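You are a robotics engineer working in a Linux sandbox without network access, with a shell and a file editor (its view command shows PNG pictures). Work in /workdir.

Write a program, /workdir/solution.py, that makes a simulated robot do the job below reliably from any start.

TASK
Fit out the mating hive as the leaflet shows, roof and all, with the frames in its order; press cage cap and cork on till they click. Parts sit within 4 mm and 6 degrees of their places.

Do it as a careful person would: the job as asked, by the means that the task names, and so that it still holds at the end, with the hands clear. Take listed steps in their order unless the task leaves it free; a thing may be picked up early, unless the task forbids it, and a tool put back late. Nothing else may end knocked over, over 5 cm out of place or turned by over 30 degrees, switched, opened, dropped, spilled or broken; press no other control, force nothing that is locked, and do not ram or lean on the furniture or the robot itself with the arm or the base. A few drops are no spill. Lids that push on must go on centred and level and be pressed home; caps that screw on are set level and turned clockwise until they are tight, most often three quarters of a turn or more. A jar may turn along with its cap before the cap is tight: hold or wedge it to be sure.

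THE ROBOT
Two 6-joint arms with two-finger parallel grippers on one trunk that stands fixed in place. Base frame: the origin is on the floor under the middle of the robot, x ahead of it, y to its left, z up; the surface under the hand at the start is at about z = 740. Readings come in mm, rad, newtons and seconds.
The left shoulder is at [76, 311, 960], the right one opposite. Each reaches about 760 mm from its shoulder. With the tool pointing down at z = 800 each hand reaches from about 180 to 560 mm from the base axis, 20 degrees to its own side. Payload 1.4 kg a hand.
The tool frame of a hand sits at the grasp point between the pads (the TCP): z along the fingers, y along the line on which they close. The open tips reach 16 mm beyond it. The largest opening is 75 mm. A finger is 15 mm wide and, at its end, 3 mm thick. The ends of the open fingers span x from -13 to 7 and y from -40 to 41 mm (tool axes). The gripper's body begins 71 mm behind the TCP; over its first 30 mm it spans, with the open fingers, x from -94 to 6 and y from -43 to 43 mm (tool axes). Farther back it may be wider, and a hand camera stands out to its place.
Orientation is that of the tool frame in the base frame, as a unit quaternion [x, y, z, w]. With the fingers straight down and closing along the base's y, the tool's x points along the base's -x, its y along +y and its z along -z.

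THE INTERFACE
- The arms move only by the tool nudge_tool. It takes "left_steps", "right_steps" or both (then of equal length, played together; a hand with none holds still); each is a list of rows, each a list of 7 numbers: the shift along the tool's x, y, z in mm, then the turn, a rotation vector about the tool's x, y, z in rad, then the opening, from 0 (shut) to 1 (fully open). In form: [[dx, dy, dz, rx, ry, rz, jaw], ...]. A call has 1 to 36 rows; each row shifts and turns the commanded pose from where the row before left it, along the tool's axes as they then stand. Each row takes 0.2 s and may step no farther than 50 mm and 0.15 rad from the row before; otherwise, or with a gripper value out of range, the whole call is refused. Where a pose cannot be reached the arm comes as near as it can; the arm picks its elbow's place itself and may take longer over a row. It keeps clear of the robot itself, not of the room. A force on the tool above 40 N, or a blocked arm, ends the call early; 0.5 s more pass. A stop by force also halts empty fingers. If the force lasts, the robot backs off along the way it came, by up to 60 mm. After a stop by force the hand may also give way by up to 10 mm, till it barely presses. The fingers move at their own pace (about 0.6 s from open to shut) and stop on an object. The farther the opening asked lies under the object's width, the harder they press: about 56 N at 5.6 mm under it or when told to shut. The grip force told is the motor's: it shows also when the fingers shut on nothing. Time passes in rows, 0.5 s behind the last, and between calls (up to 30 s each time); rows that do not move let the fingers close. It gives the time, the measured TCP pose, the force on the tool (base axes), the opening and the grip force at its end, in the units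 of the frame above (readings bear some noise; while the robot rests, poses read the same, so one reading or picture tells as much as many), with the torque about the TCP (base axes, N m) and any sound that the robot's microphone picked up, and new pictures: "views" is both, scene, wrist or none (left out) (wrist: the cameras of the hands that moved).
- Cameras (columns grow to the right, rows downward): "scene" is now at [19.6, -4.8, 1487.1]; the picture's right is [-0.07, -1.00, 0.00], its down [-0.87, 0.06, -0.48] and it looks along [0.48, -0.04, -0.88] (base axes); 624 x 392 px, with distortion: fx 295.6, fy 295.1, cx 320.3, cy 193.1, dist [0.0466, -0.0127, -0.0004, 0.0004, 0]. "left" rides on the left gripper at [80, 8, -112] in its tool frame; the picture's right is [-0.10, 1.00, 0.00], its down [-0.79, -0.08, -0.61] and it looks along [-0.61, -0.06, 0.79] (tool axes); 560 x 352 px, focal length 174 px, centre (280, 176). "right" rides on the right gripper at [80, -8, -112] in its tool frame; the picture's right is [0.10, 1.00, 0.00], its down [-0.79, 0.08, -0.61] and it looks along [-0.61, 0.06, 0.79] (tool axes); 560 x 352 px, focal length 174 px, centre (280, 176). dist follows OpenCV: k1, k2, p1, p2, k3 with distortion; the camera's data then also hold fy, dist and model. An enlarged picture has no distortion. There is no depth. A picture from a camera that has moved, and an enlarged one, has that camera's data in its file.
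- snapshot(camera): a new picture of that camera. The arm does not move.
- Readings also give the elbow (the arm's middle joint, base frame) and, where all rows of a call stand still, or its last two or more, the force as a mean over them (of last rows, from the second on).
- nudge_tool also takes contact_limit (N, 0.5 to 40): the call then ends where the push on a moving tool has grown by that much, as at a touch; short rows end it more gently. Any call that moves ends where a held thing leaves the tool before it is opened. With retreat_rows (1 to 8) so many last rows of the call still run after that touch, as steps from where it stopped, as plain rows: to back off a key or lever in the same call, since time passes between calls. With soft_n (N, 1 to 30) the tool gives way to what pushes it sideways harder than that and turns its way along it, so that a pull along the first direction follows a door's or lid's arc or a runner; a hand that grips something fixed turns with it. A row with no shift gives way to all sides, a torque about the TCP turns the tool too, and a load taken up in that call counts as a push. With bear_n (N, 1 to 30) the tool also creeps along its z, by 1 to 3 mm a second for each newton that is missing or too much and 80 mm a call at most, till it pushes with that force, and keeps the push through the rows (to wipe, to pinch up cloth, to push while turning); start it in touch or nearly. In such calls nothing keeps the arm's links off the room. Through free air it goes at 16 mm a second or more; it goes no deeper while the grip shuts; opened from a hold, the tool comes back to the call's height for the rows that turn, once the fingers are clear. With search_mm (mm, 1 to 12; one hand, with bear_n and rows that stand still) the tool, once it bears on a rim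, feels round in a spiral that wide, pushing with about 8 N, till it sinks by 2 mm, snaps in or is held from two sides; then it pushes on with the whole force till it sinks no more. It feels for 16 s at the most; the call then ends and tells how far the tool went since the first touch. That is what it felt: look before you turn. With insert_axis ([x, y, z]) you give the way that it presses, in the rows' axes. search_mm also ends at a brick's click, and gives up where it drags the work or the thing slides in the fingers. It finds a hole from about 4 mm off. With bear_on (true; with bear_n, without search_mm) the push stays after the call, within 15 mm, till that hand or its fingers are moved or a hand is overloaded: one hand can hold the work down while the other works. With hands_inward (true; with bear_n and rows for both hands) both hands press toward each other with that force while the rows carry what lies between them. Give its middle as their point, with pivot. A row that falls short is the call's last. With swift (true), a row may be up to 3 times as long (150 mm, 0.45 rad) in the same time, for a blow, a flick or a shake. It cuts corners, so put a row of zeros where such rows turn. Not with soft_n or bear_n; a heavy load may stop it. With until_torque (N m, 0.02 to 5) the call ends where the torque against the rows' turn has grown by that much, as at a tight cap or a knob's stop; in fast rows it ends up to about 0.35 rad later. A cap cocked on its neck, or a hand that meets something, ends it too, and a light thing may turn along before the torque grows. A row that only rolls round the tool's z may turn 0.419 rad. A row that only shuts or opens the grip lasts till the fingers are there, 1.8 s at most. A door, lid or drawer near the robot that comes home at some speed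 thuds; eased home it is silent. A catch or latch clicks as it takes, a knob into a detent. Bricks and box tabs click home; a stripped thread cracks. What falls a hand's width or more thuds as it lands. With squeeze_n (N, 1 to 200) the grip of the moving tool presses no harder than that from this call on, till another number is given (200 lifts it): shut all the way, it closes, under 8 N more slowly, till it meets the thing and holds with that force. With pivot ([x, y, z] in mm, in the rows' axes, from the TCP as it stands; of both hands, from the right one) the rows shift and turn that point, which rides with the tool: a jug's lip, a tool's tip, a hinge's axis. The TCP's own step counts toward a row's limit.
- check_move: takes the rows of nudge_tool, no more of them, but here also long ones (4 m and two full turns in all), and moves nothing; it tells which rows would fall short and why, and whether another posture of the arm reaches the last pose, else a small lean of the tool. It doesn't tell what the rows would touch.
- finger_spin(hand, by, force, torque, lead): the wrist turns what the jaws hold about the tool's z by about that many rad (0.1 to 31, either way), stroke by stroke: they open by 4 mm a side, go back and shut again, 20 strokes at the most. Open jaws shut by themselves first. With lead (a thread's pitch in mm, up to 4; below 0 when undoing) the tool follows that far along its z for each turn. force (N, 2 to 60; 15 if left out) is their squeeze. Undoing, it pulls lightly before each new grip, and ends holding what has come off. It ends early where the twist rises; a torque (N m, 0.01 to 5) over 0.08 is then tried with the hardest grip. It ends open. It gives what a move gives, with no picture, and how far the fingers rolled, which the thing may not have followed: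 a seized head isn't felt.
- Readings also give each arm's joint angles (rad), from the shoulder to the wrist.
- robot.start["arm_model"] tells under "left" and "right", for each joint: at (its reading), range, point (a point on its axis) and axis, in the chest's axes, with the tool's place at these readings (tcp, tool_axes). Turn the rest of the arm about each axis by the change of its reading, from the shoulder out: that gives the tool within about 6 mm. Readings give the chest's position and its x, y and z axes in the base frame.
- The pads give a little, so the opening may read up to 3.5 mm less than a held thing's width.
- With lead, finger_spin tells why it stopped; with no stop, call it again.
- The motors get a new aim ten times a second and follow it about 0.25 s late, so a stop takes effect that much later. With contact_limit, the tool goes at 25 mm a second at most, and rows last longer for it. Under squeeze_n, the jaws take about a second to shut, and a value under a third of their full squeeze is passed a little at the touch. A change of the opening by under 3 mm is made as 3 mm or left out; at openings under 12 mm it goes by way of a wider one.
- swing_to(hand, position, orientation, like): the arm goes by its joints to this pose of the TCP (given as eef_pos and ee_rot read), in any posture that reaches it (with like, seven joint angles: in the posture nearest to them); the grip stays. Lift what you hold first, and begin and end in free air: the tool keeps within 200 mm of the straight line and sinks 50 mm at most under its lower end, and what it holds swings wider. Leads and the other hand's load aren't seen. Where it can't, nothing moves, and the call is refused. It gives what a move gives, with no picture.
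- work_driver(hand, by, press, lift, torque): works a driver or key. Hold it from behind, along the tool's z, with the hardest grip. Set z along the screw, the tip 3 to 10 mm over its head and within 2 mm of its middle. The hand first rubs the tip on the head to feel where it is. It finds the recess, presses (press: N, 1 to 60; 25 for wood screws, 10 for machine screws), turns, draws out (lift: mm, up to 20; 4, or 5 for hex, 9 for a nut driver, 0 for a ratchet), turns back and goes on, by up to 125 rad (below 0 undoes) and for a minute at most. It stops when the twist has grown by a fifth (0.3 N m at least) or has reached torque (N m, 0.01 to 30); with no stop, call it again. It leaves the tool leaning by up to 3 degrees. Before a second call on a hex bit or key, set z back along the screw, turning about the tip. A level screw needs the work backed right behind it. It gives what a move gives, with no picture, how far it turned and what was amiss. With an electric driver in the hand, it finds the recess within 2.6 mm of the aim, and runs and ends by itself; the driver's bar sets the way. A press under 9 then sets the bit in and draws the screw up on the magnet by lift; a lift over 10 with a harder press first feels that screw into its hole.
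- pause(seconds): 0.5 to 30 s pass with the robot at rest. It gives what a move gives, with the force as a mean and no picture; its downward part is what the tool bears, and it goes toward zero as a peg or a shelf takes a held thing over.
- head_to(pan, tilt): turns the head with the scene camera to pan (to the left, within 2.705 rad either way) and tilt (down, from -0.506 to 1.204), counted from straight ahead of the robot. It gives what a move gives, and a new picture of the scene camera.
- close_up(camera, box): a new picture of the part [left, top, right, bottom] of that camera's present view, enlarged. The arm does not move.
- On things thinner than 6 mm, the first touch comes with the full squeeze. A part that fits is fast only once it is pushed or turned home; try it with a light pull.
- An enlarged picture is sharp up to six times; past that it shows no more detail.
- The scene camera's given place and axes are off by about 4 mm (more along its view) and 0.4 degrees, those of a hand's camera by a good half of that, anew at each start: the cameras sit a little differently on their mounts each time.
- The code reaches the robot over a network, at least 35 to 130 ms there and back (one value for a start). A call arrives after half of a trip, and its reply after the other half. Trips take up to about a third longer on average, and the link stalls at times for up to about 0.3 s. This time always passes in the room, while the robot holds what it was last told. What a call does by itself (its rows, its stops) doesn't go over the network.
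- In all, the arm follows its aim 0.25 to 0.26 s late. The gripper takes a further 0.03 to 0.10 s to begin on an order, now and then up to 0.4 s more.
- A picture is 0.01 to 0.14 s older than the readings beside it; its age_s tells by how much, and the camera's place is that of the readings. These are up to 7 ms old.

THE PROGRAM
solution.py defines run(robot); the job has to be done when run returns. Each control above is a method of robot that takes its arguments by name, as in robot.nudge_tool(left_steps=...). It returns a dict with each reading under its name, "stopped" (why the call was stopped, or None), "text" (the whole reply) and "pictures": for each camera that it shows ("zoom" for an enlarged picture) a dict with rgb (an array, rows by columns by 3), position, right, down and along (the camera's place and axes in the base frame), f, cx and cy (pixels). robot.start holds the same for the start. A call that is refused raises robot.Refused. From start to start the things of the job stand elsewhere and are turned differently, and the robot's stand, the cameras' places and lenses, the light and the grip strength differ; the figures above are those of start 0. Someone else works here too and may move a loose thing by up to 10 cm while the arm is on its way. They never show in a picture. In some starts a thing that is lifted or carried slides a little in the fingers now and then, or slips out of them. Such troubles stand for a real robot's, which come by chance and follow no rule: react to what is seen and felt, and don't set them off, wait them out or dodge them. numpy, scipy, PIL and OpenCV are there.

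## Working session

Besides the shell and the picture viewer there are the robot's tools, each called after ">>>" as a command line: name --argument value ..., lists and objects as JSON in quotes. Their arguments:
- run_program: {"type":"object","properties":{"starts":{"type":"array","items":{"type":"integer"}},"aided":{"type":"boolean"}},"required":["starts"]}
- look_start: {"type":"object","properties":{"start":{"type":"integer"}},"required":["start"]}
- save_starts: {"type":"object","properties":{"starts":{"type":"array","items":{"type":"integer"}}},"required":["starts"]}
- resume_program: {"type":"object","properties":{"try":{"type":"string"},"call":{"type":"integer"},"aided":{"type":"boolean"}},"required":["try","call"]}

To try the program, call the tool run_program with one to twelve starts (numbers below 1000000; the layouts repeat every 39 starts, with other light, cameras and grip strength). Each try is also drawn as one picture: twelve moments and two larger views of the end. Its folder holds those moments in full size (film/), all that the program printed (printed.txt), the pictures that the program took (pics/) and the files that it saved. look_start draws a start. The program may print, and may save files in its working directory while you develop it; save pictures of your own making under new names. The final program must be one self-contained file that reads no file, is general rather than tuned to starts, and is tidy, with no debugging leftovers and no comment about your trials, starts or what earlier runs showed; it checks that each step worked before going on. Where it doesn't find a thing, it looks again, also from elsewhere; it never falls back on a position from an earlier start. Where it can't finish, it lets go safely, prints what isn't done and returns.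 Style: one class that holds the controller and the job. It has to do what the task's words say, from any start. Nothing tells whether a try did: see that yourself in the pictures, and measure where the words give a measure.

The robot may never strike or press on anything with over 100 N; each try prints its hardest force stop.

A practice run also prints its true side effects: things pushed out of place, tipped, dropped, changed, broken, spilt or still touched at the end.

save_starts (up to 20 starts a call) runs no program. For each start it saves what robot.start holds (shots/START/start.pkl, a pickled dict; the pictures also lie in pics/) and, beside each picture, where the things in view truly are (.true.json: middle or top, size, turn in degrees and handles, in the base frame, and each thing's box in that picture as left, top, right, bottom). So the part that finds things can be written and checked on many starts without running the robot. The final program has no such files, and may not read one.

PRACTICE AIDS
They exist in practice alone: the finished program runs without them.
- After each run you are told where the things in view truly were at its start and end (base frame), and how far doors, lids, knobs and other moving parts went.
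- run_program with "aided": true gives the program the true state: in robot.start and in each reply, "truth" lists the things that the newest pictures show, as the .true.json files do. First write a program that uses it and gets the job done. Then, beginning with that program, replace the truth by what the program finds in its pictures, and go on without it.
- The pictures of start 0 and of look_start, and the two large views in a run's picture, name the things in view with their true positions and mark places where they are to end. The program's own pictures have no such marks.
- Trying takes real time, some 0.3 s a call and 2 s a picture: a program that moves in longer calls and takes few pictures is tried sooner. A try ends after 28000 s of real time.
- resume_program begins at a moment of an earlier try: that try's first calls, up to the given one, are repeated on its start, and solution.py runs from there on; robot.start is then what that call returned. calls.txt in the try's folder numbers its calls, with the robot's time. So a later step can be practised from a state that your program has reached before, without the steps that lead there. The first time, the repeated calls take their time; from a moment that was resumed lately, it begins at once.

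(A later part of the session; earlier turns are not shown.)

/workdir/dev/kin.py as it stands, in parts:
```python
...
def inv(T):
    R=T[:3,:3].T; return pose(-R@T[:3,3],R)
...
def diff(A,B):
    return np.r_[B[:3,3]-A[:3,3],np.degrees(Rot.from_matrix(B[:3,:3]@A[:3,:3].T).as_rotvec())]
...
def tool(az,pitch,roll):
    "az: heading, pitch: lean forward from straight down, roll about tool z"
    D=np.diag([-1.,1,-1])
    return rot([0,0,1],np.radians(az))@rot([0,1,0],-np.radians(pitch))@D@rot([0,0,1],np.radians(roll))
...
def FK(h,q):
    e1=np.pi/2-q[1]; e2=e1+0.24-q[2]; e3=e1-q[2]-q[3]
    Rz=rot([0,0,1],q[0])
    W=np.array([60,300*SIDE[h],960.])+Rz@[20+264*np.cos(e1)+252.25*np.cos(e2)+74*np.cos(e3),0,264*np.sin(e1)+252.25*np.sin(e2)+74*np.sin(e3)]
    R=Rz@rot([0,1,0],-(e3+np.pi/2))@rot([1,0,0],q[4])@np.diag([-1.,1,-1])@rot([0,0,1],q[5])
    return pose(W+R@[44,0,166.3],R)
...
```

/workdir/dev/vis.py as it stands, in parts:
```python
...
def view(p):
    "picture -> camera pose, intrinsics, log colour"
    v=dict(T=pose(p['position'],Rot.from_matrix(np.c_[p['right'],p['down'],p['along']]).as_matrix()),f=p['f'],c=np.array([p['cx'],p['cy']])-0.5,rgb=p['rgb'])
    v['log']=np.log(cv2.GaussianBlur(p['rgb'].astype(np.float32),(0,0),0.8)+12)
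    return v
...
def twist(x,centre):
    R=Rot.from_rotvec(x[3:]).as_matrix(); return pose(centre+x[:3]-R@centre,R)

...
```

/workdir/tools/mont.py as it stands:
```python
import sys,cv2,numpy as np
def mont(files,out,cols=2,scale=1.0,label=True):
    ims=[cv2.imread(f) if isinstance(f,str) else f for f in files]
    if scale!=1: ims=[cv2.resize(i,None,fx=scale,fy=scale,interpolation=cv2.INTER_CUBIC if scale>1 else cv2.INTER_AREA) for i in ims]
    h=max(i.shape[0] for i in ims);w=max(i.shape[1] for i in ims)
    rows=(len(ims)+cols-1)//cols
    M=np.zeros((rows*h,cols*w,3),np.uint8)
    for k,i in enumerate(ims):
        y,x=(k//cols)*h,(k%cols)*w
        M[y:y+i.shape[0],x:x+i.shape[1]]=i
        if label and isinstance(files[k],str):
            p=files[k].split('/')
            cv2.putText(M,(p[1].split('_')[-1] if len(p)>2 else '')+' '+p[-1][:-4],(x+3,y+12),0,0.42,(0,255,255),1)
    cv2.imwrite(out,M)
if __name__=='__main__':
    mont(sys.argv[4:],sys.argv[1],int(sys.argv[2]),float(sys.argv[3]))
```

View /workdir/view/a.png

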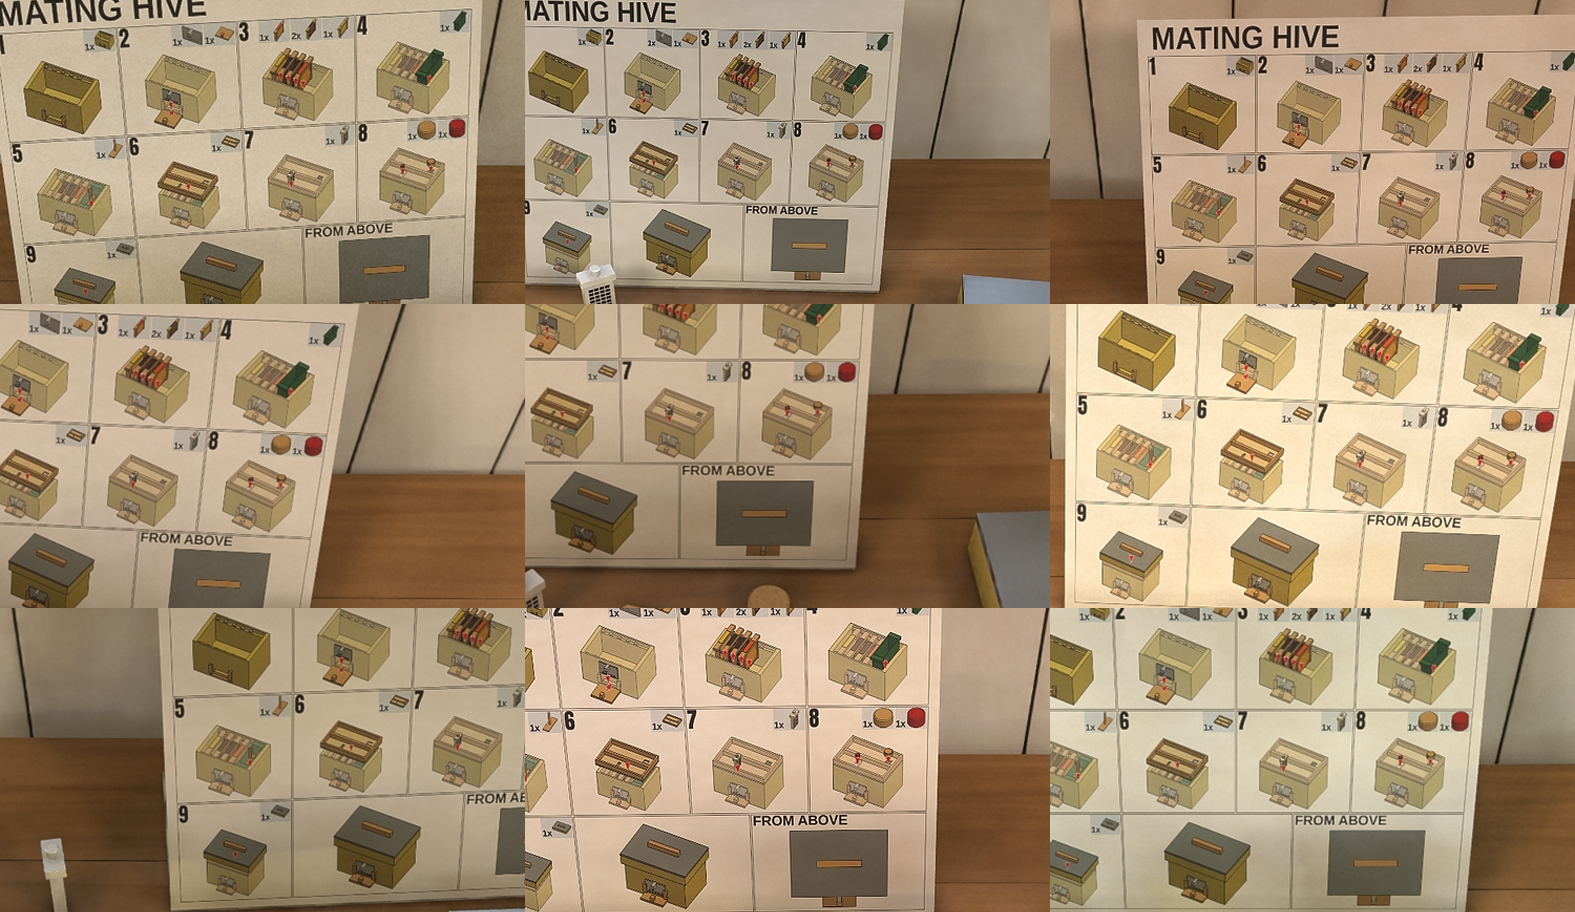

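View /workdir/view/b.png

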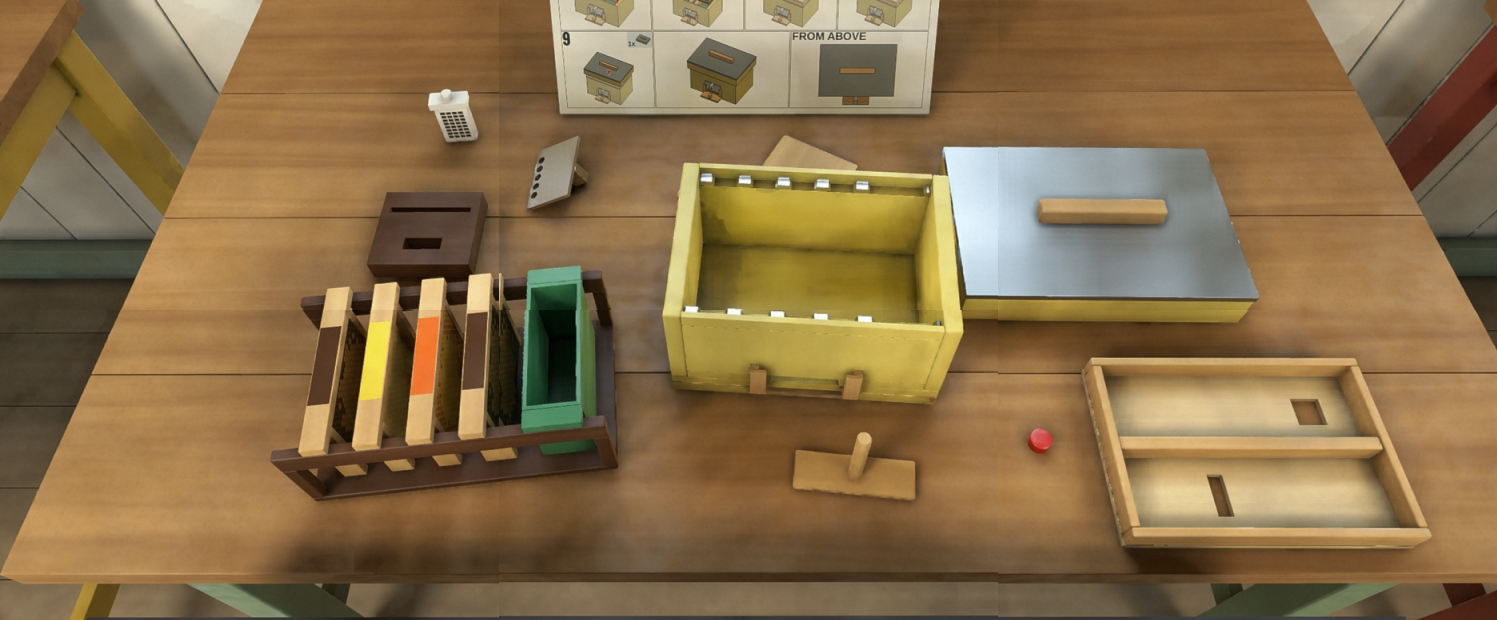

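```bash
mkdir -p /workdir/src && cd /workdir && cat > src/10_geometry.py <<'EOF'
"""Fits out a mating hive with two arms.

Every part is known by its shape. The cameras find the shapes, a planner picks grasps and paths
that keep clear of them, and each step is checked in pictures before the next one begins.
Lengths are in mm, angles in rad, poses are 4x4 matrices (often stacked).
"""
from itertools import product
from types import SimpleNamespace as Record

import cv2
import numpy as np
from scipy.linalg import expm
from scipy.spatial import ConvexHull
from scipy.spatial.transform import Rotation

X, Y, Z = np.eye(3)
DEG = np.pi / 180
TABLE = 740.0


# ---------------------------------------------------------------- poses

def pose(place=(0, 0, 0), turn=(0, 0, 0)):
    """Pose from a position and a rotation vector."""
    place, turn = np.broadcast_arrays(np.asarray(place, float), np.asarray(turn, float))
    out = np.zeros(place.shape[:-1] + (4, 4))
    out[..., :3, :3] = Rotation.from_rotvec(turn.reshape(-1, 3).copy()).as_matrix().reshape(place.shape + (3,))
    out[..., :3, 3] = place
    out[..., 3, 3] = 1
    return out


def spin(axis, angle):
    return pose(turn=np.multiply.outer(angle, axis))


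def frame_of(place, y_axis, z_axis):
    """Pose from its position and two of its axes."""
    z_axis = unit(z_axis)
    x_axis = unit(np.cross(y_axis, z_axis))
    out = pose(place)
    out[:3, :3] = np.c_[x_axis, np.cross(z_axis, x_axis), z_axis]
    return out


def unit(vector):
    return vector / (np.linalg.norm(vector, axis=-1, keepdims=True) + 1e-12)


def inverse(at):
    return np.linalg.inv(at)


def carry(at, points):
    """Points given in a frame, as seen from outside it."""
    return np.asarray(points) @ np.swapaxes(at[..., :3, :3], -1, -2) + (
        at[..., None, :3, 3] if np.ndim(points) > 1 else at[..., :3, 3])


def turn_of(at):
    return Rotation.from_matrix(at[..., :3, :3]).as_rotvec()


def heading(at):
    return np.arctan2(at[..., 1, 0], at[..., 0, 0])


def wrap(angle):
    return (angle + np.pi) % (2 * np.pi) - np.pi


def between(start, end, share):
    """Poses part of the way from one pose to another."""
    share = np.asarray(share)[..., None]
    out = start @ pose(turn=share * turn_of(inverse(start) @ end))
    out[..., :3, 3] = start[:3, 3] + share * (end[:3, 3] - start[:3, 3])
    return out


def freedoms(at, spreads):
    """Twists (base axes, as columns) for shifts along and turns about a frame's axes, each of its spread."""
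    axes = at[:3, :3]
    twists = np.block([[axes, np.cross(at[:3, 3], axes.T).T], [np.zeros((3, 3)), axes]]) * spreads
    return twists[:, np.asarray(spreads) > 0]


def motion(twist):
    rate = np.zeros((4, 4))
    rate[:3, :3], rate[:3, 3] = np.cross(twist[3:], np.eye(3)).T, twist[:3]
    return expm(rate)


EOF
cat > src/20_arm.py <<'EOF'
# ---------------------------------------------------------------- the arms

SIDE = {"left": 1, "right": -1}
OTHER = {"left": "right", "right": "left"}
UPPER_ARM, FOREARM, WRIST_LINK, ELBOW_CRANK = 264.0, 252.25, 74.0, 0.24
WRIST_TO_TCP = np.array([44, 0, 166.3])
JOINT_LOW = np.array([-2.5, -1.536, 0.035, -1.536, -1.536, -2.059])
JOINT_HIGH = np.array([2.5, 2.059, 3.054, 1.536, 1.536, 2.059])
FULL_OPENING = 75.0


def shoulder(hand):
    return np.array([60, 300 * SIDE[hand], 960.0])


def arm_points(hand, q):
    """Shoulder, elbow and the two wrist joints for joint angles (yaw, shoulder, elbow, pitch, lean, roll)."""
    upper = np.pi / 2 - q[..., 1]
    slopes = np.stack([0 * upper, upper, upper + ELBOW_CRANK - q[..., 2], upper - q[..., 2] - q[..., 3]], -1)
    lengths = np.array([20, UPPER_ARM, FOREARM, WRIST_LINK])
    out, up = np.cumsum(lengths * np.cos(slopes), -1), np.cumsum(lengths * np.sin(slopes), -1)
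    return shoulder(hand) + np.stack([out * np.cos(q[..., :1]), out * np.sin(q[..., :1]), up], -1)


def forward(hand, q):
    """Tool pose for joint angles."""
    at = (spin(Z, q[..., 0]) @ spin(Y, q[..., 1] + q[..., 2] + q[..., 3] - np.pi) @ spin(X, q[..., 4])
          @ spin(Y, np.pi) @ spin(Z, q[..., 5]))
    at[..., :3, 3] = arm_points(hand, q)[..., 3, :] + at[..., :3, :3] @ WRIST_TO_TCP
    return at


def solve(hand, at):
    """Joint angles for a tool pose, and the room (rad) they leave to the nearest limit; below 0 if out of reach."""
    axes = at[..., :3, :3]
    wrist = at[..., :3, 3] - axes @ WRIST_TO_TCP - shoulder(hand)
    yaw = np.arctan2(wrist[..., 1], wrist[..., 0])
    cos, sin = np.cos(yaw)[..., None], np.sin(yaw)[..., None]
    ahead, aside = cos * axes[..., 0, :] + sin * axes[..., 1, :], cos * axes[..., 1, :] - sin * axes[..., 0, :]
    slope = np.arctan2(axes[..., 2, 2], ahead[..., 2])
    out = np.hypot(wrist[..., 0], wrist[..., 1]) - 20 - WRIST_LINK * np.cos(slope)
    up = wrist[..., 2] - WRIST_LINK * np.sin(slope)
    stretch = (out ** 2 + up ** 2 - UPPER_ARM ** 2 - FOREARM ** 2) / (2 * UPPER_ARM * FOREARM)
    bend = np.arccos(stretch.clip(-1, 1))
    upper = np.arctan2(up, out) + np.arctan2(FOREARM * np.sin(bend), UPPER_ARM + FOREARM * np.cos(bend))
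    q = np.stack([yaw, np.pi / 2 - upper, bend + ELBOW_CRANK, wrap(upper - bend - ELBOW_CRANK - slope),
                  np.arcsin(aside[..., 2].clip(-1, 1)), np.arctan2(aside[..., 0], aside[..., 1])], -1)
    return q, np.minimum(np.minimum(q - JOINT_LOW, JOINT_HIGH - q).min(-1), 1.2 * (1 - stretch))


def joint_twists(hand, q):
    """The twist (base axes, as columns) that each joint gives the tool."""
    at, (base, elbow, pitch, wrist) = forward(hand, q), arm_points(hand, q)
    aside = np.array([-np.sin(q[0]), np.cos(q[0]), 0])
    axes = np.array([Z, aside, aside, aside, np.cross(aside, unit(pitch - wrist)), at[:3, 2]])
    return np.c_[np.cross([shoulder(hand), base, elbow, pitch, wrist, wrist], axes), axes].T


FINGER = [(x, z, radius) for z, radius, xs in (
    (14.5, 1.5, (4.5, 0, -4.5)), (7, 2, (4, -4, -13)), (-1, 2.7, (3.5, -5, -14, -22)), (-10, 4.2, (2, -9, -20, -30)),
    (-21, 6.8, (0, -13, -26, -39)), (-33, 9.5, (-3, -20, -37, -54)), (-48, 12, (-5, -24, -44, -64, -84))) for x in xs]


def hand_balls(hand, opening):
    """Balls (x, y, z, radius; tool axes) that fill the fingers, the gripper's body and its camera."""
    return np.array([(x, side * (opening / 2 + radius), z, radius) for x, z, radius in FINGER for side in (1, -1)]
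                    + [(x, y, -69, 14) for x in (-6, -31, -57, -82) for y in (-30, 0, 30)]
                    + [(-44, 0, z, 32) for z in (-100, -135, -166)]
                    + [(x, 0, -117, 9) for x in (0, 20, 40, 60)]
                    + [(-82, 0, -92, 16), (81, 8 * SIDE[hand], -116, 18)], float)


def arm_balls(hand, q):
    """Balls (base frame) that fill the links from the shoulder to the wrist."""
    points = arm_points(hand, q)
    along = [(0, 0.3, 42), (0, 0.55, 42), (0, 0.8, 42), (0, 1, 48), (1, 0.2, 45), (1, 0.4, 42), (1, 0.6, 40),
             (1, 0.8, 38), (1, 1, 42), (2, 0.6, 38)]
    link, share, radius = (np.array(column) for column in zip(*along))
    middle = points[..., link, :] + share[:, None] * (points[..., link + 1, :] - points[..., link, :])
    return np.concatenate([middle, np.broadcast_to(radius[:, None], middle.shape[:-1] + (1,))], -1)


def carry_balls(at, balls):
    middle = carry(at, balls[:, :3])
    return np.concatenate([middle, np.broadcast_to(balls[:, 3:], middle.shape[:-1] + (1,))], -1)


EOF
cat > src/30_shapes.py <<'EOF'
# ---------------------------------------------------------------- shapes of the things
# A shape is a list of convex pieces. Its origin lies in the middle of its foot.

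COLOURS = {
    "table": (140, 95, 55), "yellow": (185, 160, 50), "wood": (190, 145, 90), "ply": (205, 170, 115),
    "oak": (160, 105, 55), "dark": (75, 45, 32), "comb": (90, 58, 22), "green": (60, 135, 80),
    "white": (215, 212, 200), "red": (185, 35, 40), "cork": (175, 130, 78), "steel": (170, 170, 172),
    "zinc": (130, 132, 138), "paper": (190, 180, 155), "lemon": (225, 195, 45), "orange": (230, 105, 35),
    "brown": (80, 48, 33), "hole": (70, 55, 40)}
PAINT = {name: number for number, name in enumerate(COLOURS)}


def piece(corners, colour):
    corners = np.array(corners, float)
    equations = ConvexHull(corners).equations
    planes = equations[np.unique(equations.round(4) + 0.0, axis=0, return_index=True)[1]]
    touches = np.abs(corners @ planes[:, :3].T + planes[:, 3]) < 0.01
    edges = [(corners[i], corners[j], *planes[touches[i] & touches[j], :3][:2])
             for i in range(len(corners)) for j in range(i) if (touches[i] & touches[j]).sum() > 1]
    low, high = corners.min(0), corners.max(0)
    return Record(corners=corners, planes=planes, edges=np.array(edges), paint=PAINT[colour],
                  middle=(low + high) / 2, half=(high - low) / 2)


def block(xs, ys, zs, colour):
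    return [piece(list(product(*[(-v, v) if np.isscalar(v) else v for v in (xs, ys)], zs)), colour)]


def pair(xs, ys, zs, colour, axis):
    """A block and its mirror image across an axis."""
    first = block(xs, ys, zs, colour)
    return first + [piece(first[0].corners * (1 - 2 * axis), colour)]


def drum(rings, colour):
    angles = np.arange(20) * 18 * DEG
    return [piece([(r * np.cos(a), r * np.sin(a), z) for z, r in rings for a in angles], colour)]


def sheet(xs, ys, zs, hole_xs, hole_ys, colour):
    """A board with a square hole."""
    return (block((xs[0], hole_xs[0]), ys, zs, colour) + block((hole_xs[1], xs[1]), ys, zs, colour)
            + block(hole_xs, (ys[0], hole_ys[0]), zs, colour) + block(hole_xs, (hole_ys[1], ys[1]), zs, colour))


def comb_frame(label):
    return (block(9.5, 73, (84, 94), "wood") + block(9.5, 53, (0, 8), "wood") + block(7, 53, (8, 84), "comb")
            + pair(9.5, (53, 59), (0, 84), "wood", Y) + block(9, 34.5, (94, 94.1), label))


def shape(pieces):
    corners = np.concatenate([p.corners for p in pieces])
    low, high = corners.min(0), corners.max(0)
    return Record(pieces=pieces, edges=np.concatenate([p.edges for p in pieces]),
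                  hull=corners[ConvexHull(corners).vertices], middle=(low + high) / 2, half=(high - low) / 2,
                  middles=np.array([p.middle for p in pieces]), halves=np.array([p.half for p in pieces]))


TEETH = [(x - 5.5, x + 5.5) for x in -97.7 + 35.1 * np.arange(5)] + [(101, 104.6)]
CAGE_SLOT, CORK_HOLE, PLY = (-27.0, -37.4), (75.6, 41.5), 4.7

SHAPES = {name: shape(pieces) for name, pieces in {
    "box": (block(119, 80, (16, 28), "yellow") + block(46, 80, (0, 6), "oak")
            + pair((46, 119), 80, (0, 16), "yellow", X) + pair((104.6, 119), 80, (28, 135), "yellow", X)
            + pair(104.6, (74.5, 80), (121, 135), "yellow", Y) + block(104.6, (65.5, 80), (28, 121), "yellow")
            + block(104.6, (-80, -65.5), (39, 121), "yellow") + pair((30, 104.6), (-80, -65.5), (28, 39), "yellow", X)
            + pair((34, 48), (-89, -86.5), (19, 62.5), "oak", X) + pair((41.4, 48), (-86.5, -80), (19, 62.5), "oak", X)
            + [tooth for xs in TEETH for tooth in pair(xs, (65.8, 74.5), (121, 129), "steel", Y)]),
    "guard": block(40, (-4, 0), (0, 56), "steel") + block(4, (-26, -4), (38, 56), "steel"),
    "landing board": block(45, 39.5, (0, 9), "wood") + block(7, (-37, -23), (9, 26), "wood"),
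    "foundation frame": comb_frame("lemon"),
    "brood frame": comb_frame("brown"),
    "honey frame": comb_frame("orange"),
    "feeder": (pair((19.5, 23), 58, (0, 94), "green", X) + pair(19.5, (54.5, 58), (0, 94), "green", Y)
               + pair(23, (58, 73), (84, 94), "green", Y) + block(19.5, 54.5, (0, 3), "green")),
    "float": block(17, 52, (0, 4), "wood") + drum([(4, 5.7), (84, 5.7)], "wood"),
    "crown board": (pair(119, (72.5, 80), (PLY, 30), "wood", Y) + pair((111.5, 119), 72.5, (PLY, 30), "wood", X)
                    + block(111.5, 5.5, (PLY, 28), "wood")
                    + sheet((-119, 119), (-80, 0), (0, PLY), CAGE_SLOT[0] + np.array([-6.5, 6.5]),
                            CAGE_SLOT[1] + np.array([-17.8, 17.8]), "ply")
                    + sheet((-119, 119), (0, 80), (0, PLY), CORK_HOLE[0] + np.array([-12.5, 12.5]),
                            CORK_HOLE[1] + np.array([-12.5, 12.5]), "ply")),
    "cage": block(6, 17, (0, 56), "white") + block(9, 20, (56, 65), "white") + drum([(65, 5.7), (73, 5.7)], "white"),
    "cap": drum([(0, 9.5), (12, 9.5)], "red"),
    "cork": drum([(0, 12), (10, 12)], "cork") + drum([(10, 17.8), (24, 17.8)], "cork"),
    "roof": (block(129, 90, (0, 42), "yellow") + block(129.5, 90.5, (42, 45), "zinc")
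             + block(59, 8.5, (45, 66), "wood")),
    "rack": (block(125, 74, (0, 6), "dark") + pair(125, (63, 74), (84, 94), "dark", Y)
             + pair((115, 125), (63, 74), (6, 84), "dark", X) + pair((115, 125), (-74, -63), (6, 84), "dark", X)),
    "parts block": block(50, 45, (0, 24), "dark"),
}.items()}


def body(kind, at, name=None):
    return Record(kind=kind, name=name or kind, shape=SHAPES[kind], at=at)


EOF
cat > src/40_fit.py <<'EOF'
# ---------------------------------------------------------------- fitting shapes to pictures

LOG_COLOURS = np.log(np.array(list(COLOURS.values())) + 8.0)
TONES = np.array([[0.33, 0.45, 0.22], [1.0, -1.0, 0.0], [0.25, 0.35, -0.6]])  # lightness and two hues


def camera_pose(picture):
    return frame_of(picture["position"], np.array(picture["down"]), np.array(picture["along"]))


def view_of(picture, at, blind=()):
    """A picture from a camera pose; blind lists the balls that hide parts of it."""
    return Record(at=at, f=picture["f"], centre=np.array([picture["cx"], picture["cy"]]) - 0.5,
                  size=np.array(picture["rgb"].shape[1::-1]), blind=np.reshape(blind, (-1, 4)),
                  image=cv2.GaussianBlur(picture["rgb"].astype(np.float32), (0, 0), 0.7))


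def project(view, points):
    """Pixels and depths of points."""
    local = carry(inverse(view.at), points)
    return view.centre + view.f * local[..., :2] / local[..., 2:].clip(1), local[..., 2]


def sample(image, pixels):
    flat = pixels.reshape(-1, 2).astype(np.float32)
    rows = np.resize(flat, (len(flat) // 1024 + 1, 1024, 2))
    values = cv2.remap(image, rows, None, cv2.INTER_LINEAR, borderMode=cv2.BORDER_REPLICATE)
    return values.reshape(-1, *image.shape[2:])[:len(flat)].reshape(pixels.shape[:-1] + image.shape[2:])


def cast(eye, rays, bodies):
    """What unit rays from an eye meet first: distance, number of the body (-1 for none), paint and normal."""
    count = len(rays)
    far, who, paint, normal = np.full(count, 1e5), np.full(count, -1), np.zeros(count, int), np.tile(Z, (count, 1))
    for number, thing in enumerate(bodies):
        origin, local = carry(inverse(thing.at), eye), rays @ thing.at[:3, :3]
        offsets = thing.shape.middles - origin
        beyond = (offsets ** 2).sum(1) - (thing.shape.halves ** 2).sum(1)
        close = (offsets @ local.T > np.sqrt(beyond.clip(0))[:, None]) | (beyond < 0)[:, None]
        for index in np.flatnonzero(close.any(1)):
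            part, which = thing.shape.pieces[index], np.flatnonzero(close[index])
            slope = local[which] @ part.planes[:, :3].T + 1e-12
            cuts = -(part.planes[:, :3] @ origin + part.planes[:, 3]) / slope
            entries = np.where(slope < 0, cuts, -1e9)
            entry = entries.max(1)
            hit = (entry > 1) & (entry < np.minimum(np.where(slope < 0, 1e9, cuts).min(1), far[which]))
            which = which[hit]
            far[which], who[which], paint[which] = entry[hit], number, part.paint
            normal[which] = part.planes[entries[hit].argmax(1), :3] @ thing.at[:3, :3].T
    return far, who, paint, normal


def in_sight(view, points, border=4):
    """Whether points lie in the picture and behind none of its blind balls."""
    pixels, depth = project(view, points)
    offsets, middles = points - view.at[:3, 3], view.blind[:, :3] - view.at[:3, 3]
    along = unit(offsets) @ middles.T
    hidden = (((middles ** 2).sum(1) - along ** 2 < view.blind[:, 3] ** 2) & (along > 0)
              & (along < np.linalg.norm(offsets, axis=-1, keepdims=True) + view.blind[:, 3]))
    return (depth > 25) & ((pixels > border) & (pixels < view.size - border)).all(-1) & ~hidden.any(-1)


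def outline(view, bodies, wanted, points_each=220):
    """Points on those edges of the wanted bodies that should show, with what lies to both sides of each."""
    eye, points, tangents, owners = view.at[:3, 3], [], [], []
    for number, thing in enumerate(bodies):
        if not any(thing is other for other in wanted):
            continue
        edges = thing.shape.edges
        facing = np.einsum("ek,efk->ef", carry(inverse(thing.at), eye) - edges[:, 0], edges[:, 2:]) > 0
        sharp = (edges[:, 2] * edges[:, 3]).sum(1) < 0.7
        ends = carry(thing.at, edges[(facing.sum(1) == 1) | (facing.all(1) & sharp), :2])
        lengths = np.linalg.norm(np.diff(project(view, ends)[0], axis=1)[:, 0], axis=1).clip(0, 900)
        step = np.clip(lengths.sum() / points_each / 2, 2.5, 14)
        marks, bounds = np.arange(step / 2, lengths.sum(), step), np.cumsum(lengths)
        edge = np.searchsorted(bounds, marks)
        tangent = ends[edge, 1] - ends[edge, 0]
        points.append(ends[edge, 1] - tangent * ((bounds[edge] - marks) / lengths[edge])[:, None])
        tangents.append(tangent)
        owners.append(np.full(len(edge), number))
    keep = in_sight(view, np.concatenate(points))
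    points, tangents, owners = (np.concatenate(rows)[keep] for rows in (points, tangents, owners))
    across = unit(np.cross(points - eye, tangents))
    rays = unit(np.r_[points - 0.06 * across, points + 0.06 * across] - eye)
    far, who, paint, normal = (v.reshape(2, len(points), *v.shape[1:]) for v in cast(eye, rays, bodies))
    keep = ((np.abs(far.min(0) - np.linalg.norm(points - eye, axis=1)) < 1) & (who == owners).any(0)
            & (((normal[0] * normal[1]).sum(1) < 0.85) | (paint[0] != paint[1]) | (np.abs(far[0] - far[1]) > 2)))
    points, across = points[keep], across[keep]
    pixels, depth = project(view, points)
    flat = across @ view.at[:3, :2]
    push = across * (view.f / depth / np.linalg.norm(flat, axis=1))[:, None]
    return Record(points=points, owner=owners[keep], pixels=pixels, across=unit(flat), scale=view.f / depth,
                  slopes=np.c_[push, np.cross(points, push)], paint=paint[:, keep], normal=normal[:, keep])


EOF
cat > build.py <<'EOF'
import glob,sys
text=''.join(open(f).read() for f in sorted(glob.glob('/workdir/src/*.py')))
open('/workdir/dev/hive.py','w').write(text)
if len(sys.argv)>1:
    open('/workdir/solution.py','w').write(text+''.join('\n\n'+open('/workdir/dev/'+a+'.py').read() for a in sys.argv[1:] if a!='clean'))
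EOF
python3 build.py && cd dev && python3 -c "
import time;t=time.time()
from hive import *
print(time.time()-t)
import kin
q=np.array([.3,.4,1.2,.7,-.5,.9])
for h in SIDE:
    print(np.abs(forward(h,q)-kin.FK(h,q)).max(), solve(h,forward(h,q)))
    J=joint_twists(h,q)
    print([np.abs(motion(J[:,j]*.1)@forward(h,q)-forward(h,q+.1*np.eye(6)[j])).max().round(6) for j in range(6)])
print(forward('left',np.tile(q,(2,3,1))).shape)
"
cd ..; python3 - <<'EOF'
import json
for t in json.load(open('shots/0/pics/000_left.true.json'))['things']+json.load(open('shots/0/pics/000_right.true.json'))['things']: print(t) if t['name']=='leaflet' else 0
import pickle
d=pickle.load(open('runs/013_start26/data.pkl','rb'))
for r in [d['scene'],d['leaf']]+[w[2] for w in d['wrist']]:
    for t in r['truth']:
        if t['name']=='leaflet': print(t);break
EOF
```

```text
0.2919011116027832
1.1368683772161603e-13 (array([ 0.3,  0.4,  1.2,  0.7, -0.5,  0.9]), np.float64(0.5117760167130521))
[np.float64(0.0), np.float64(0.0), np.float64(0.0), np.float64(0.0), np.float64(0.0), np.float64(0.0)]
1.1368683772161603e-13 (array([ 0.3,  0.4,  1.2,  0.7, -0.5,  0.9]), np.float64(0.5117760167130521))
[np.float64(0.0), np.float64(0.0), np.float64(0.0), np.float64(0.0), np.float64(0.0), np.float64(0.0)]
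(2, 3, 4, 4)
{'name': 'leaflet', 'centre': [818.0, -2.0, 873.0], 'size': [420.0, 193.0, 265.0], 'yaw': -90.0, 'tilt': 0, 'foot_top_z': [740.0, 1005.0]}
{'name': 'leaflet', 'centre': [818.0, -2.0, 873.0], 'size': [420.0, 193.0, 265.0], 'yaw': -90.0, 'tilt': 0, 'foot_top_z': [740.0, 1005.0]}
{'name': 'leaflet', 'centre': [818.0, -2.0, 873.0], 'size': [420.0, 193.0, 265.0], 'yaw': -90.0, 'tilt': 0, 'foot_top_z': [740.0, 1005.0]}
```

```bash
cd /workdir && python3 - <<'EOF'
s=open('src/30_shapes.py').read()
s=s.replace('''    "parts block": block(50, 45, (0, 24), "dark"),
''','''    "parts block": block(50, 45, (0, 24), "dark"),
    "leaflet": [piece([(x, y, z) for x in (-210, 210) for y, z in ((-96.5, 0), (38, 265), (96.5, 0))], "paper")],
''')
open('src/30_shapes.py','w').write(s)
EOF
cat >> src/40_fit.py <<'EOF'
def edge_weight(view, marks, before, after, strength):
    return strength / (strength + 0.12)


def crossings(view, marks, reach):
    """For each outline point the likeliest edges across it within reach: offsets (px) and weights."""
    offsets = np.arange(-reach - 4, reach + 5)
    line = marks.pixels[:, None] + offsets[:, None] * marks.across[:, None]
    aside = marks.across[:, None, ::-1] * [-1.5, 1.5]
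    colour = sum(sample(view.image, line + k * aside) for k in (-1, 0, 1)) / 3 + 8
    rise = (colour[:, 2:] - colour[:, :-2]) / cv2.blur(colour, (5, 1))[:, 1:-1]
    strength = np.linalg.norm(rise @ TONES.T * [1, 1.5, 1.5], axis=2)
    left, middle, right = strength[:, 2:-4], strength[:, 3:-3], strength[:, 4:-2]
    tones = np.log(colour) @ TONES.T
    weight = edge_weight(view, marks, tones[:, 2:-6], tones[:, 6:-2], middle) * ((middle >= left) & (middle > right))
    best = np.argsort(-weight, axis=1)[:, :3 + reach // 10]
    places = offsets[4:-4] + (0.5 * (left - right) / np.minimum(left - 2 * middle + right, -1e-6)).clip(-1, 1)
    return np.take_along_axis(places, best, 1), np.take_along_axis(weight, best, 1)


def agree(slopes, places, weights, blur, worth, start, guesses):
    """Refines guesses for the unknowns till the outline lies on edges; gives the best and its covariance."""
    def pull(values, width):
        return weights * np.exp(-0.5 * ((places - (values @ slopes.T)[..., None]) / width[:, None]) ** 2)

    def merit(values, width):
        return np.log(0.1 + pull(values, width).sum(-1)) @ worth - 0.5 * ((start + values) ** 2).sum(-1)

    spread = np.sqrt(np.mean(((guesses - guesses[0]) @ slopes.T) ** 2))
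    wide = np.clip(spread / 4, 2, 7)
    values = guesses[np.argsort(-merit(guesses, np.hypot(blur, wide)))[:12]]
    values[-1] = guesses[0]
    for extra in wide * np.array([1, 0.85, 0.7, 0.55, 0.4, 0.3, 0.2, 0.1, 0, 0, 0]):
        width = np.hypot(blur, extra)
        pulls = pull(values, width)
        share = worth / width ** 2 / (0.1 + pulls.sum(-1))
        stiffness = (slopes.T * (share * pulls.sum(-1))[:, None]) @ slopes + np.eye(len(start))
        values = np.linalg.solve(stiffness, (share * (pulls * places).sum(-1) @ slopes - start)[..., None])[..., 0]
    best = merit(values, blur).argmax()
    return values[best], np.linalg.inv(stiffness[best]), pull(values[best], 1.5 * blur).max(-1)


def fit(views, bodies, wanted, play, rounds=3):
    """Moves bodies and cameras till the wanted bodies' outlines lie on the edges in the views.

    play lists what may move together, and by which twists (one standard deviation each).
    Gives the amounts of these twists, their covariance, and for each wanted body's name how well it
    is borne out (0 to 1) and by how many points.
    """
    count = sum(twists.shape[1] for _, twists in play)
    movers, column = {}, 0
    for members, twists in play:
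        for member in members:
            moves = movers.setdefault(id(member), (member, member.at, np.zeros((6, count))))[2]
            moves[:, column:column + twists.shape[1]] = twists
        column += twists.shape[1]

    def moves_of(member):
        return movers[id(member)][2] if id(member) in movers else np.zeros((6, count))

    body_moves = np.array([moves_of(thing) for thing in bodies])
    amounts, covariance, dice = np.zeros(count), np.eye(count), np.random.default_rng(0)
    owners = support = np.zeros(0)
    for stage in range(rounds):
        rows = []
        for view in views:
            marks = outline(view, bodies, wanted, 220 if stage else 110)
            if len(marks.points):
                slopes = np.einsum("nt,ntk->nk", marks.slopes, body_moves[marks.owner] - moves_of(view))
                spread = np.percentile(np.linalg.norm(slopes, axis=1), 90)
                rows.append((view, marks, slopes, np.clip(2.2 * spread / 4 ** stage, 6, 70)))
        if not rows:
            break
        reach = int(max(row[3] for row in rows))
        places, weights = (np.concatenate(column) for column in zip(*[crossings(v, m, reach) for v, m, _, _ in rows]))
        slopes, owners = np.concatenate([row[2] for row in rows]), np.concatenate([row[1].owner for row in rows])
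        blur = np.hypot(0.7, 0.4 * np.concatenate([row[1].scale for row in rows]))
        guesses = dice.normal(size=((700, 60, 12)[min(stage, 2)], count)) / 4 ** stage
        guesses[0] = 0
        step, covariance, support = agree(slopes.astype(np.float32), places.astype(np.float32), weights, blur,
                                          np.full(len(blur), 0.25), amounts, guesses.astype(np.float32))
        amounts = amounts + step
        for member, start, moves in movers.values():
            member.at = motion(moves @ amounts) @ start
    borne = {thing.name: (support[owners == n].sum() / max((owners == n).sum(), 1), int((owners == n).sum()))
             for n, thing in enumerate(bodies) if any(thing is other for other in wanted)}
    return Record(amounts=amounts, covariance=covariance, borne=borne)


def stitch(pictures):
    """One picture from enlarged parts of the same view."""
    f = np.mean([p["f"] for p in pictures])
    low = np.min([-f / p["f"] * np.array([p["cx"], p["cy"]]) for p in pictures], axis=0)
    high = np.max([f / p["f"] * (np.array(p["rgb"].shape[1::-1]) - [p["cx"], p["cy"]]) for p in pictures], axis=0)
    size = tuple(int(v) for v in high - low)
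    total, weights = np.zeros((*size[::-1], 3), np.float32), np.full((*size[::-1], 1), 1e-9, np.float32)
    for p in pictures:
        k = f / p["f"]
        warp = np.array([[k, 0, k * (0.5 - p["cx"]) - low[0] - 0.5], [0, k, k * (0.5 - p["cy"]) - low[1] - 0.5]])
        weight = cv2.warpAffine(np.ones(p["rgb"].shape[:2], np.float32), warp, size, borderValue=1e-6)[..., None]
        total += weight * cv2.warpAffine(p["rgb"], warp, size, flags=cv2.INTER_CUBIC, borderMode=cv2.BORDER_REPLICATE)
        weights += weight
    return {**pictures[0], "rgb": total / weights, "f": f, "cx": -low[0], "cy": -low[1]}


EOF
cat > dev/data.py <<'EOF'
import sys; sys.path[:0]=['/workdir/dev','/workdir/tools']
import pickle,glob,json,time,os
import hive
from hive import *
from mont import mont
np.set_printoptions(precision=2,suppress=True,linewidth=170)
KIND={'hive box':'box','mouse guard':'guard','frame feeder':'feeder','feeder float':'float','queen cage':'cage','cage cap':'cap','feed cork':'cork','hive roof':'roof','frame rack':'rack'}
def true_body(t):
    k=KIND.get(t['name'],t['name'])
    if k not in SHAPES: return None
    S=SHAPES[k]; R=spin(Z,t['yaw']*DEG)@spin(X,t['tilt']*DEG if k=='guard' else 0)
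    at=pose(t['centre'])@R@pose(-S.middle)
    if t['tilt']==0: at[2,3]=t['foot_top_z'][0]
    elif k=='guard' and t['tilt']==60: at[2,3]-=carry(at,S.hull)[:,2].min()-740
    return body(k,at)
def true_bodies(lists):
    out=[]
    for L in lists:
        for t in L or []:
            b=true_body(t)
            if b is None: continue
            if any(o.kind==b.kind and (b.kind!='brood frame' or np.linalg.norm(o.at[:3,3]-b.at[:3,3])<15) for o in out): continue
            if any(o.kind==b.kind for o in out): b.name+=' 2'
            out.append(b)
    return out
def shots_truth(s): return [json.load(open(f))['things'] for f in glob.glob(f'/workdir/shots/{s%39}/pics/*.true.json')]
def load_pic(f):
    p={k:(np.array(v) if isinstance(v,list) else v) for k,v in json.load(open(f[:-4]+'.json')).items()}; p['rgb']=cv2.imread(f)[...,::-1].copy(); return p
SETS={int(d.split('start')[1]):d for d in sorted(glob.glob('/workdir/runs/010_*')+glob.glob('/workdir/runs/013_*'))}
def load(s):
    d=SETS[s]; f=d+'/data.pkl'; D=pickle.load(open(f,'rb')) if os.path.exists(f) else dict(wrist=[],scene=dict(truth=[]))
    D['mosaic']=stitch([load_pic(d+'/pics/%03d_zoom.png'%k) for k in range(4,10)])
    D['bodies']=true_bodies([D['scene']['truth']]+shots_truth(s)+[w[2]['truth'] for w in D['wrist']]+[D.get('leaf',{}).get('truth')])
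    return D
def read(r,h):
    return pose(r[h+'_eef_pos'],Rotation.from_quat(r[h+'_ee_rot']).as_rotvec())
def diff(A,B): return np.r_[B[:3,3]-A[:3,3],turn_of(B@inverse(A))/DEG]
def draw(v,bodies,wanted=None,k=1,col=(255,255,0),crop=None):
    im=cv2.resize(v.image[...,::-1].clip(0,255).astype(np.uint8),None,fx=k,fy=k,interpolation=cv2.INTER_CUBIC)
    if not bodies: return im
    px=(outline(v,bodies,wanted or bodies,300).pixels+0.5)*k-0.5
    for u in px.round().astype(int): im[u[1]:u[1]+1,u[0]:u[0]+1]=col
    if crop and len(px):
        lo=np.maximum(px.min(0)-crop,0).astype(int); hi=(px.max(0)+crop).astype(int); im=im[lo[1]:hi[1],lo[0]:hi[0]]
    return im
FLAT=lambda b,s=3,a=1.5:freedoms(pose(b.at[:3,3]),[s,s,0,0,0,a*DEG])
EOF
cat > tools/t1.py <<'EOF'
from data import *
out={}
for s in sorted(SETS):
    D=load(s); B=D['bodies']; p=D['mosaic']; v=view_of(p,camera_pose(p)); t=time.time()
    W=[b for b in B if b.kind!='leaflet']
    r=fit([v],B,W,[([v],freedoms(v.at,[4,4,6,.5*DEG,.5*DEG,.5*DEG]))])
    r=fit([v],B,W,[([v],freedoms(v.at,[1,1,1,.1*DEG,.1*DEG,.1*DEG]))]+[([b],FLAT(b,.5,.4)) for b in W],2)
    print(s,'%.1fs'%(time.time()-t),diff(camera_pose(p),v.at),' '.join('%s %.2f'%(k[:4],a) for k,(a,n) in r.borne.items()))
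    out[s]=(v.at,[(b.kind,b.name,b.at) for b in B])
    if s==26: cv2.imwrite('view/a.png',draw(v,B))
pickle.dump(out,open('dev/headfit.pkl','wb'))
EOF
python3 build.py; PYTHONPATH=dev python3 tools/t1.py
```

```text
Traceback (most recent call last):
  File "/workdir/tools/t1.py", line 1, in <module>
    from data import *
  File "/workdir/dev/data.py", line 3, in <module>
    import hive
  File "/workdir/dev/hive.py", line 10, in <module>
    import cv2
ModuleNotFoundError: No module named 'cv2'
```

View /workdir/view/a.png

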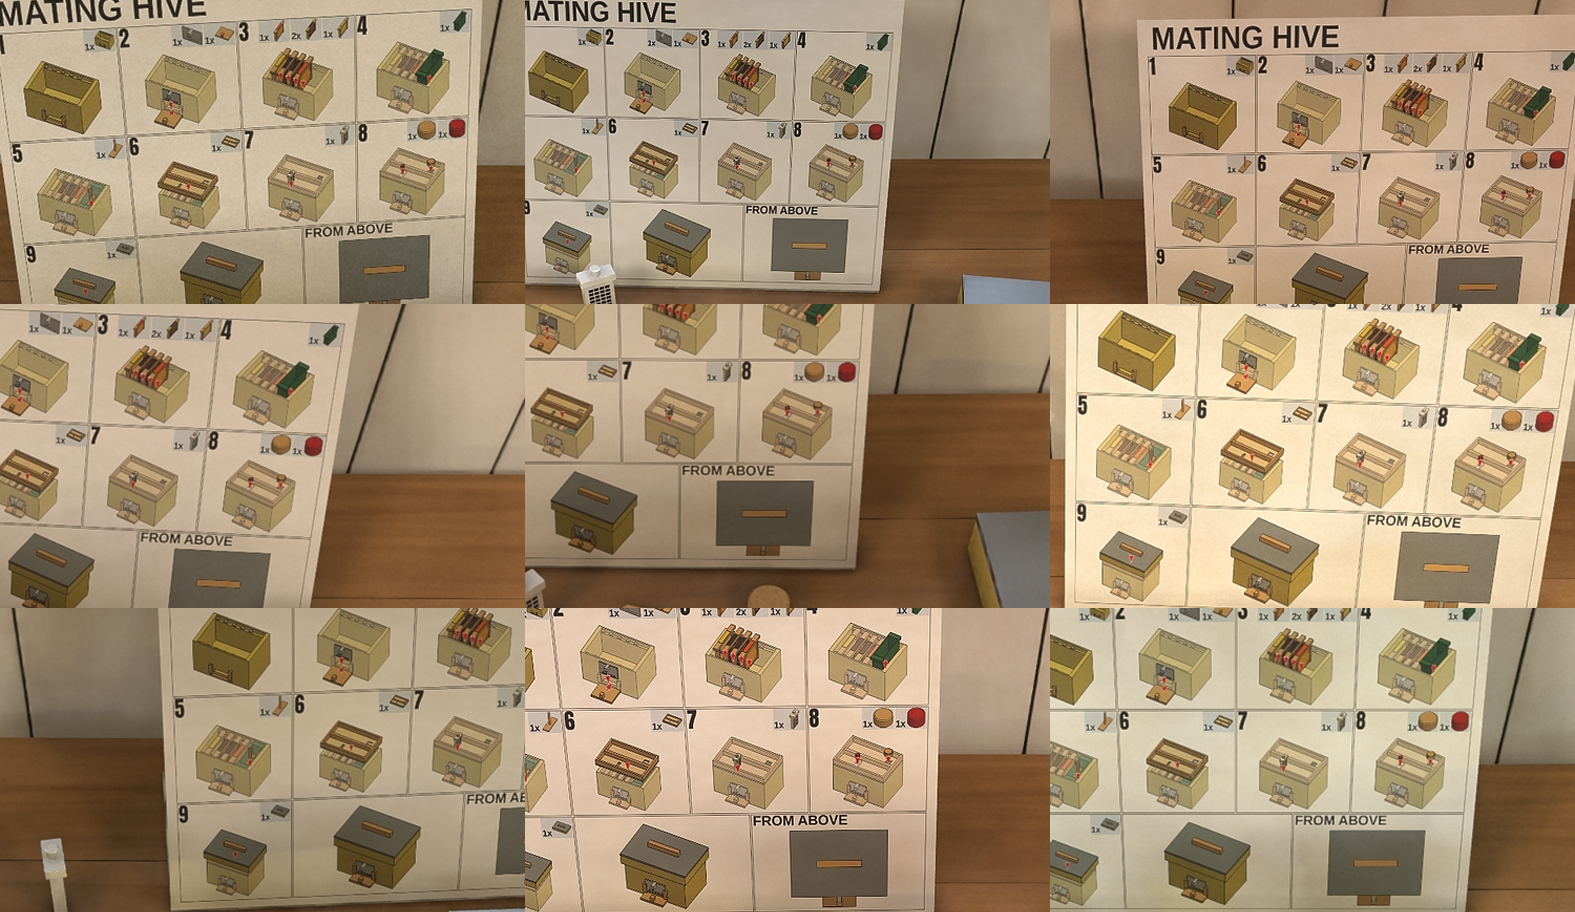

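```bash
cd /workdir && echo $PYTHONPATH; mv dev/data.py tools/data.py; python3 tools/t1.py
```

```text
0 1.0s [ 0.2  -1.69  3.08 -0.2   0.12 -0.08] box 0.66 land 0.55 guar 0.66 foun 0.69 broo 0.64 broo 0.64 hone 0.67 feed 0.70 floa 0.63 crow 0.57 cage 0.58 roof 0.65 cap 0.74 cork 0.69 rack 0.53 part 0.67
1 0.6s [-1.33 -2.07  1.73  0.12  0.49 -0.07] box 0.66 foun 0.66 broo 0.69 broo 0.62 hone 0.68 feed 0.79 floa 0.60 crow 0.59 cage 0.49 roof 0.61 cap 0.76 cork 0.68 rack 0.53 guar 0.00 part 0.67 land 0.00
2 1.0s [-2.85  0.18 -0.02 -0.17  0.5   0.05] box 0.67 land 0.62 foun 0.67 broo 0.68 broo 0.63 hone 0.66 feed 0.76 floa 0.61 crow 0.58 cage 0.64 roof 0.63 cork 0.69 rack 0.54 part 0.69 guar 0.00 cap 0.00
3 1.0s [-1.03 -4.06  8.01 -0.25 -0.14  0.05] box 0.63 land 0.65 guar 0.72 foun 0.70 broo 0.64 broo 0.67 hone 0.69 feed 0.73 floa 0.65 crow 0.61 cage 0.58 roof 0.67 cap 0.81 cork 0.72 rack 0.52 part 0.71
4 1.0s [ 1.73 -0.74 -0.64 -0.26 -0.16  0.1 ] box 0.65 land 0.61 guar 0.79 foun 0.68 broo 0.62 broo 0.64 hone 0.67 feed 0.81 floa 0.56 crow 0.58 cage 0.54 roof 0.61 cap 0.75 cork 0.71 rack 0.54
5 1.0s [-3.01  3.73  0.14 -0.16  0.26  0.28] box 0.64 land 0.63 guar 0.55 foun 0.68 broo 0.63 broo 0.63 hone 0.69 feed 0.82 floa 0.59 crow 0.55 cage 0.60 roof 0.61 cap 0.74 cork 0.69 rack 0.55
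6 0.9s [ 4.41 -0.97  2.11  0.08 -0.09  0.09] box 0.64 land 0.64 guar 0.49 foun 0.67 broo 0.64 broo 0.63 hone 0.68 feed 0.77 floa 0.59 crow 0.55 cage 0.60 roof 0.62 cork 0.66 rack 0.53
7 0.7s [ 4.88  6.96 -3.11 -0.01  0.15  0.31] box 0.64 land 0.68 guar 0.77 foun 0.66 broo 0.66 broo 0.64 hone 0.60 feed 0.75 floa 0.57 crow 0.56 cage 0.53 roof 0.62 cap 0.74 cork 0.66 rack 0.55 part 0.65
8 0.8s [ 5.52 -2.31 -5.22  0.53  0.45 -0.1 ] box 0.61 land 0.67 guar 0.58 foun 0.63 broo 0.64 broo 0.64 hone 0.62 feed 0.77 floa 0.68 crow 0.55 cage 0.55 roof 0.59 cap 0.71 cork 0.70 rack 0.54 part 0.61
9 0.8s [ 3.02  0.46  4.04 -0.15  0.22 -0.08] box 0.63 land 0.59 guar 0.65 foun 0.66 broo 0.70 broo 0.63 hone 0.66 feed 0.78 floa 0.68 crow 0.59 cage 0.62 roof 0.68 cap 0.71 cork 0.71 rack 0.53 part 0.70
10 0.9s [-4.37  3.6   0.57  0.4   0.24  0.38] box 0.65 land 0.67 guar 0.81 foun 0.70 broo 0.67 broo 0.68 hone 0.66 feed 0.79 floa 0.75 crow 0.59 cage 0.63 roof 0.61 cork 0.74 rack 0.52 part 0.72 cap 0.00
11 0.6s [ 2.1  -2.07  0.77 -0.    0.33 -0.19] box 0.66 land 0.76 guar 0.54 foun 0.70 broo 0.72 broo 0.66 hone 0.69 feed 0.77 floa 0.68 crow 0.57 cage 0.61 roof 0.68 cap 0.74 cork 0.66 rack 0.54 part 0.74
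12 0.6s [-9.55 -3.72  5.42  0.03 -0.2  -0.04] box 0.67 land 0.70 guar 0.62 foun 0.67 broo 0.64 broo 0.64 hone 0.58 feed 0.78 floa 0.59 crow 0.58 roof 0.65 cap 0.75 cork 0.67 rack 0.54 part 0.69 cage 0.74
14 0.9s [ 0.7  -0.75 -0.86 -0.01  0.63  0.18] box 0.58 land 0.59 guar 0.55 foun 0.66 broo 0.61 broo 0.63 hone 0.64 feed 0.75 floa 0.65 crow 0.56 cage 0.58 roof 0.60 cap 0.70 cork 0.66 rack 0.53 part 0.64
15 0.7s [-0.4  -0.19  1.68  0.31 -0.27 -0.17] box 0.64 land 0.63 guar 0.76 foun 0.61 broo 0.59 broo 0.60 hone 0.61 feed 0.75 floa 0.61 crow 0.56 cage 0.58 roof 0.62 cork 0.65 rack 0.51 part 0.70 cap 0.37
16 0.7s [-2.48 -5.91 -0.29 -0.03  0.09  0.29] box 0.62 land 0.62 guar 0.54 foun 0.61 broo 0.62 broo 0.62 hone 0.57 feed 0.75 floa 0.57 crow 0.54 cage 0.69 roof 0.58 cap 0.69 cork 0.68 rack 0.56 part 0.65
20 0.9s [ 1.51  3.18  2.58 -0.04  0.2   0.09] box 0.66 land 0.61 guar 0.76 foun 0.67 broo 0.70 broo 0.64 hone 0.66 feed 0.77 floa 0.65 crow 0.60 cage 0.57 roof 0.63 cap 0.75 cork 0.73 rack 0.56 part 0.73
26 0.8s [ 2.26  0.02 -1.36  0.22  0.28  0.15] box 0.63 land 0.73 guar 0.66 foun 0.64 broo 0.60 broo 0.62 hone 0.67 feed 0.76 floa 0.61 crow 0.57 cage 0.50 roof 0.63 cap 0.75 cork 0.59 rack 0.53 part 0.67
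29 0.8s [ 4.61 -2.06 -5.83 -0.07  0.32  0.14] box 0.68 land 0.65 guar 0.66 foun 0.70 broo 0.71 broo 0.65 hone 0.69 feed 0.79 floa 0.63 crow 0.59 cage 0.61 roof 0.67 cork 0.71 rack 0.56 part 0.67 cap 0.00
```

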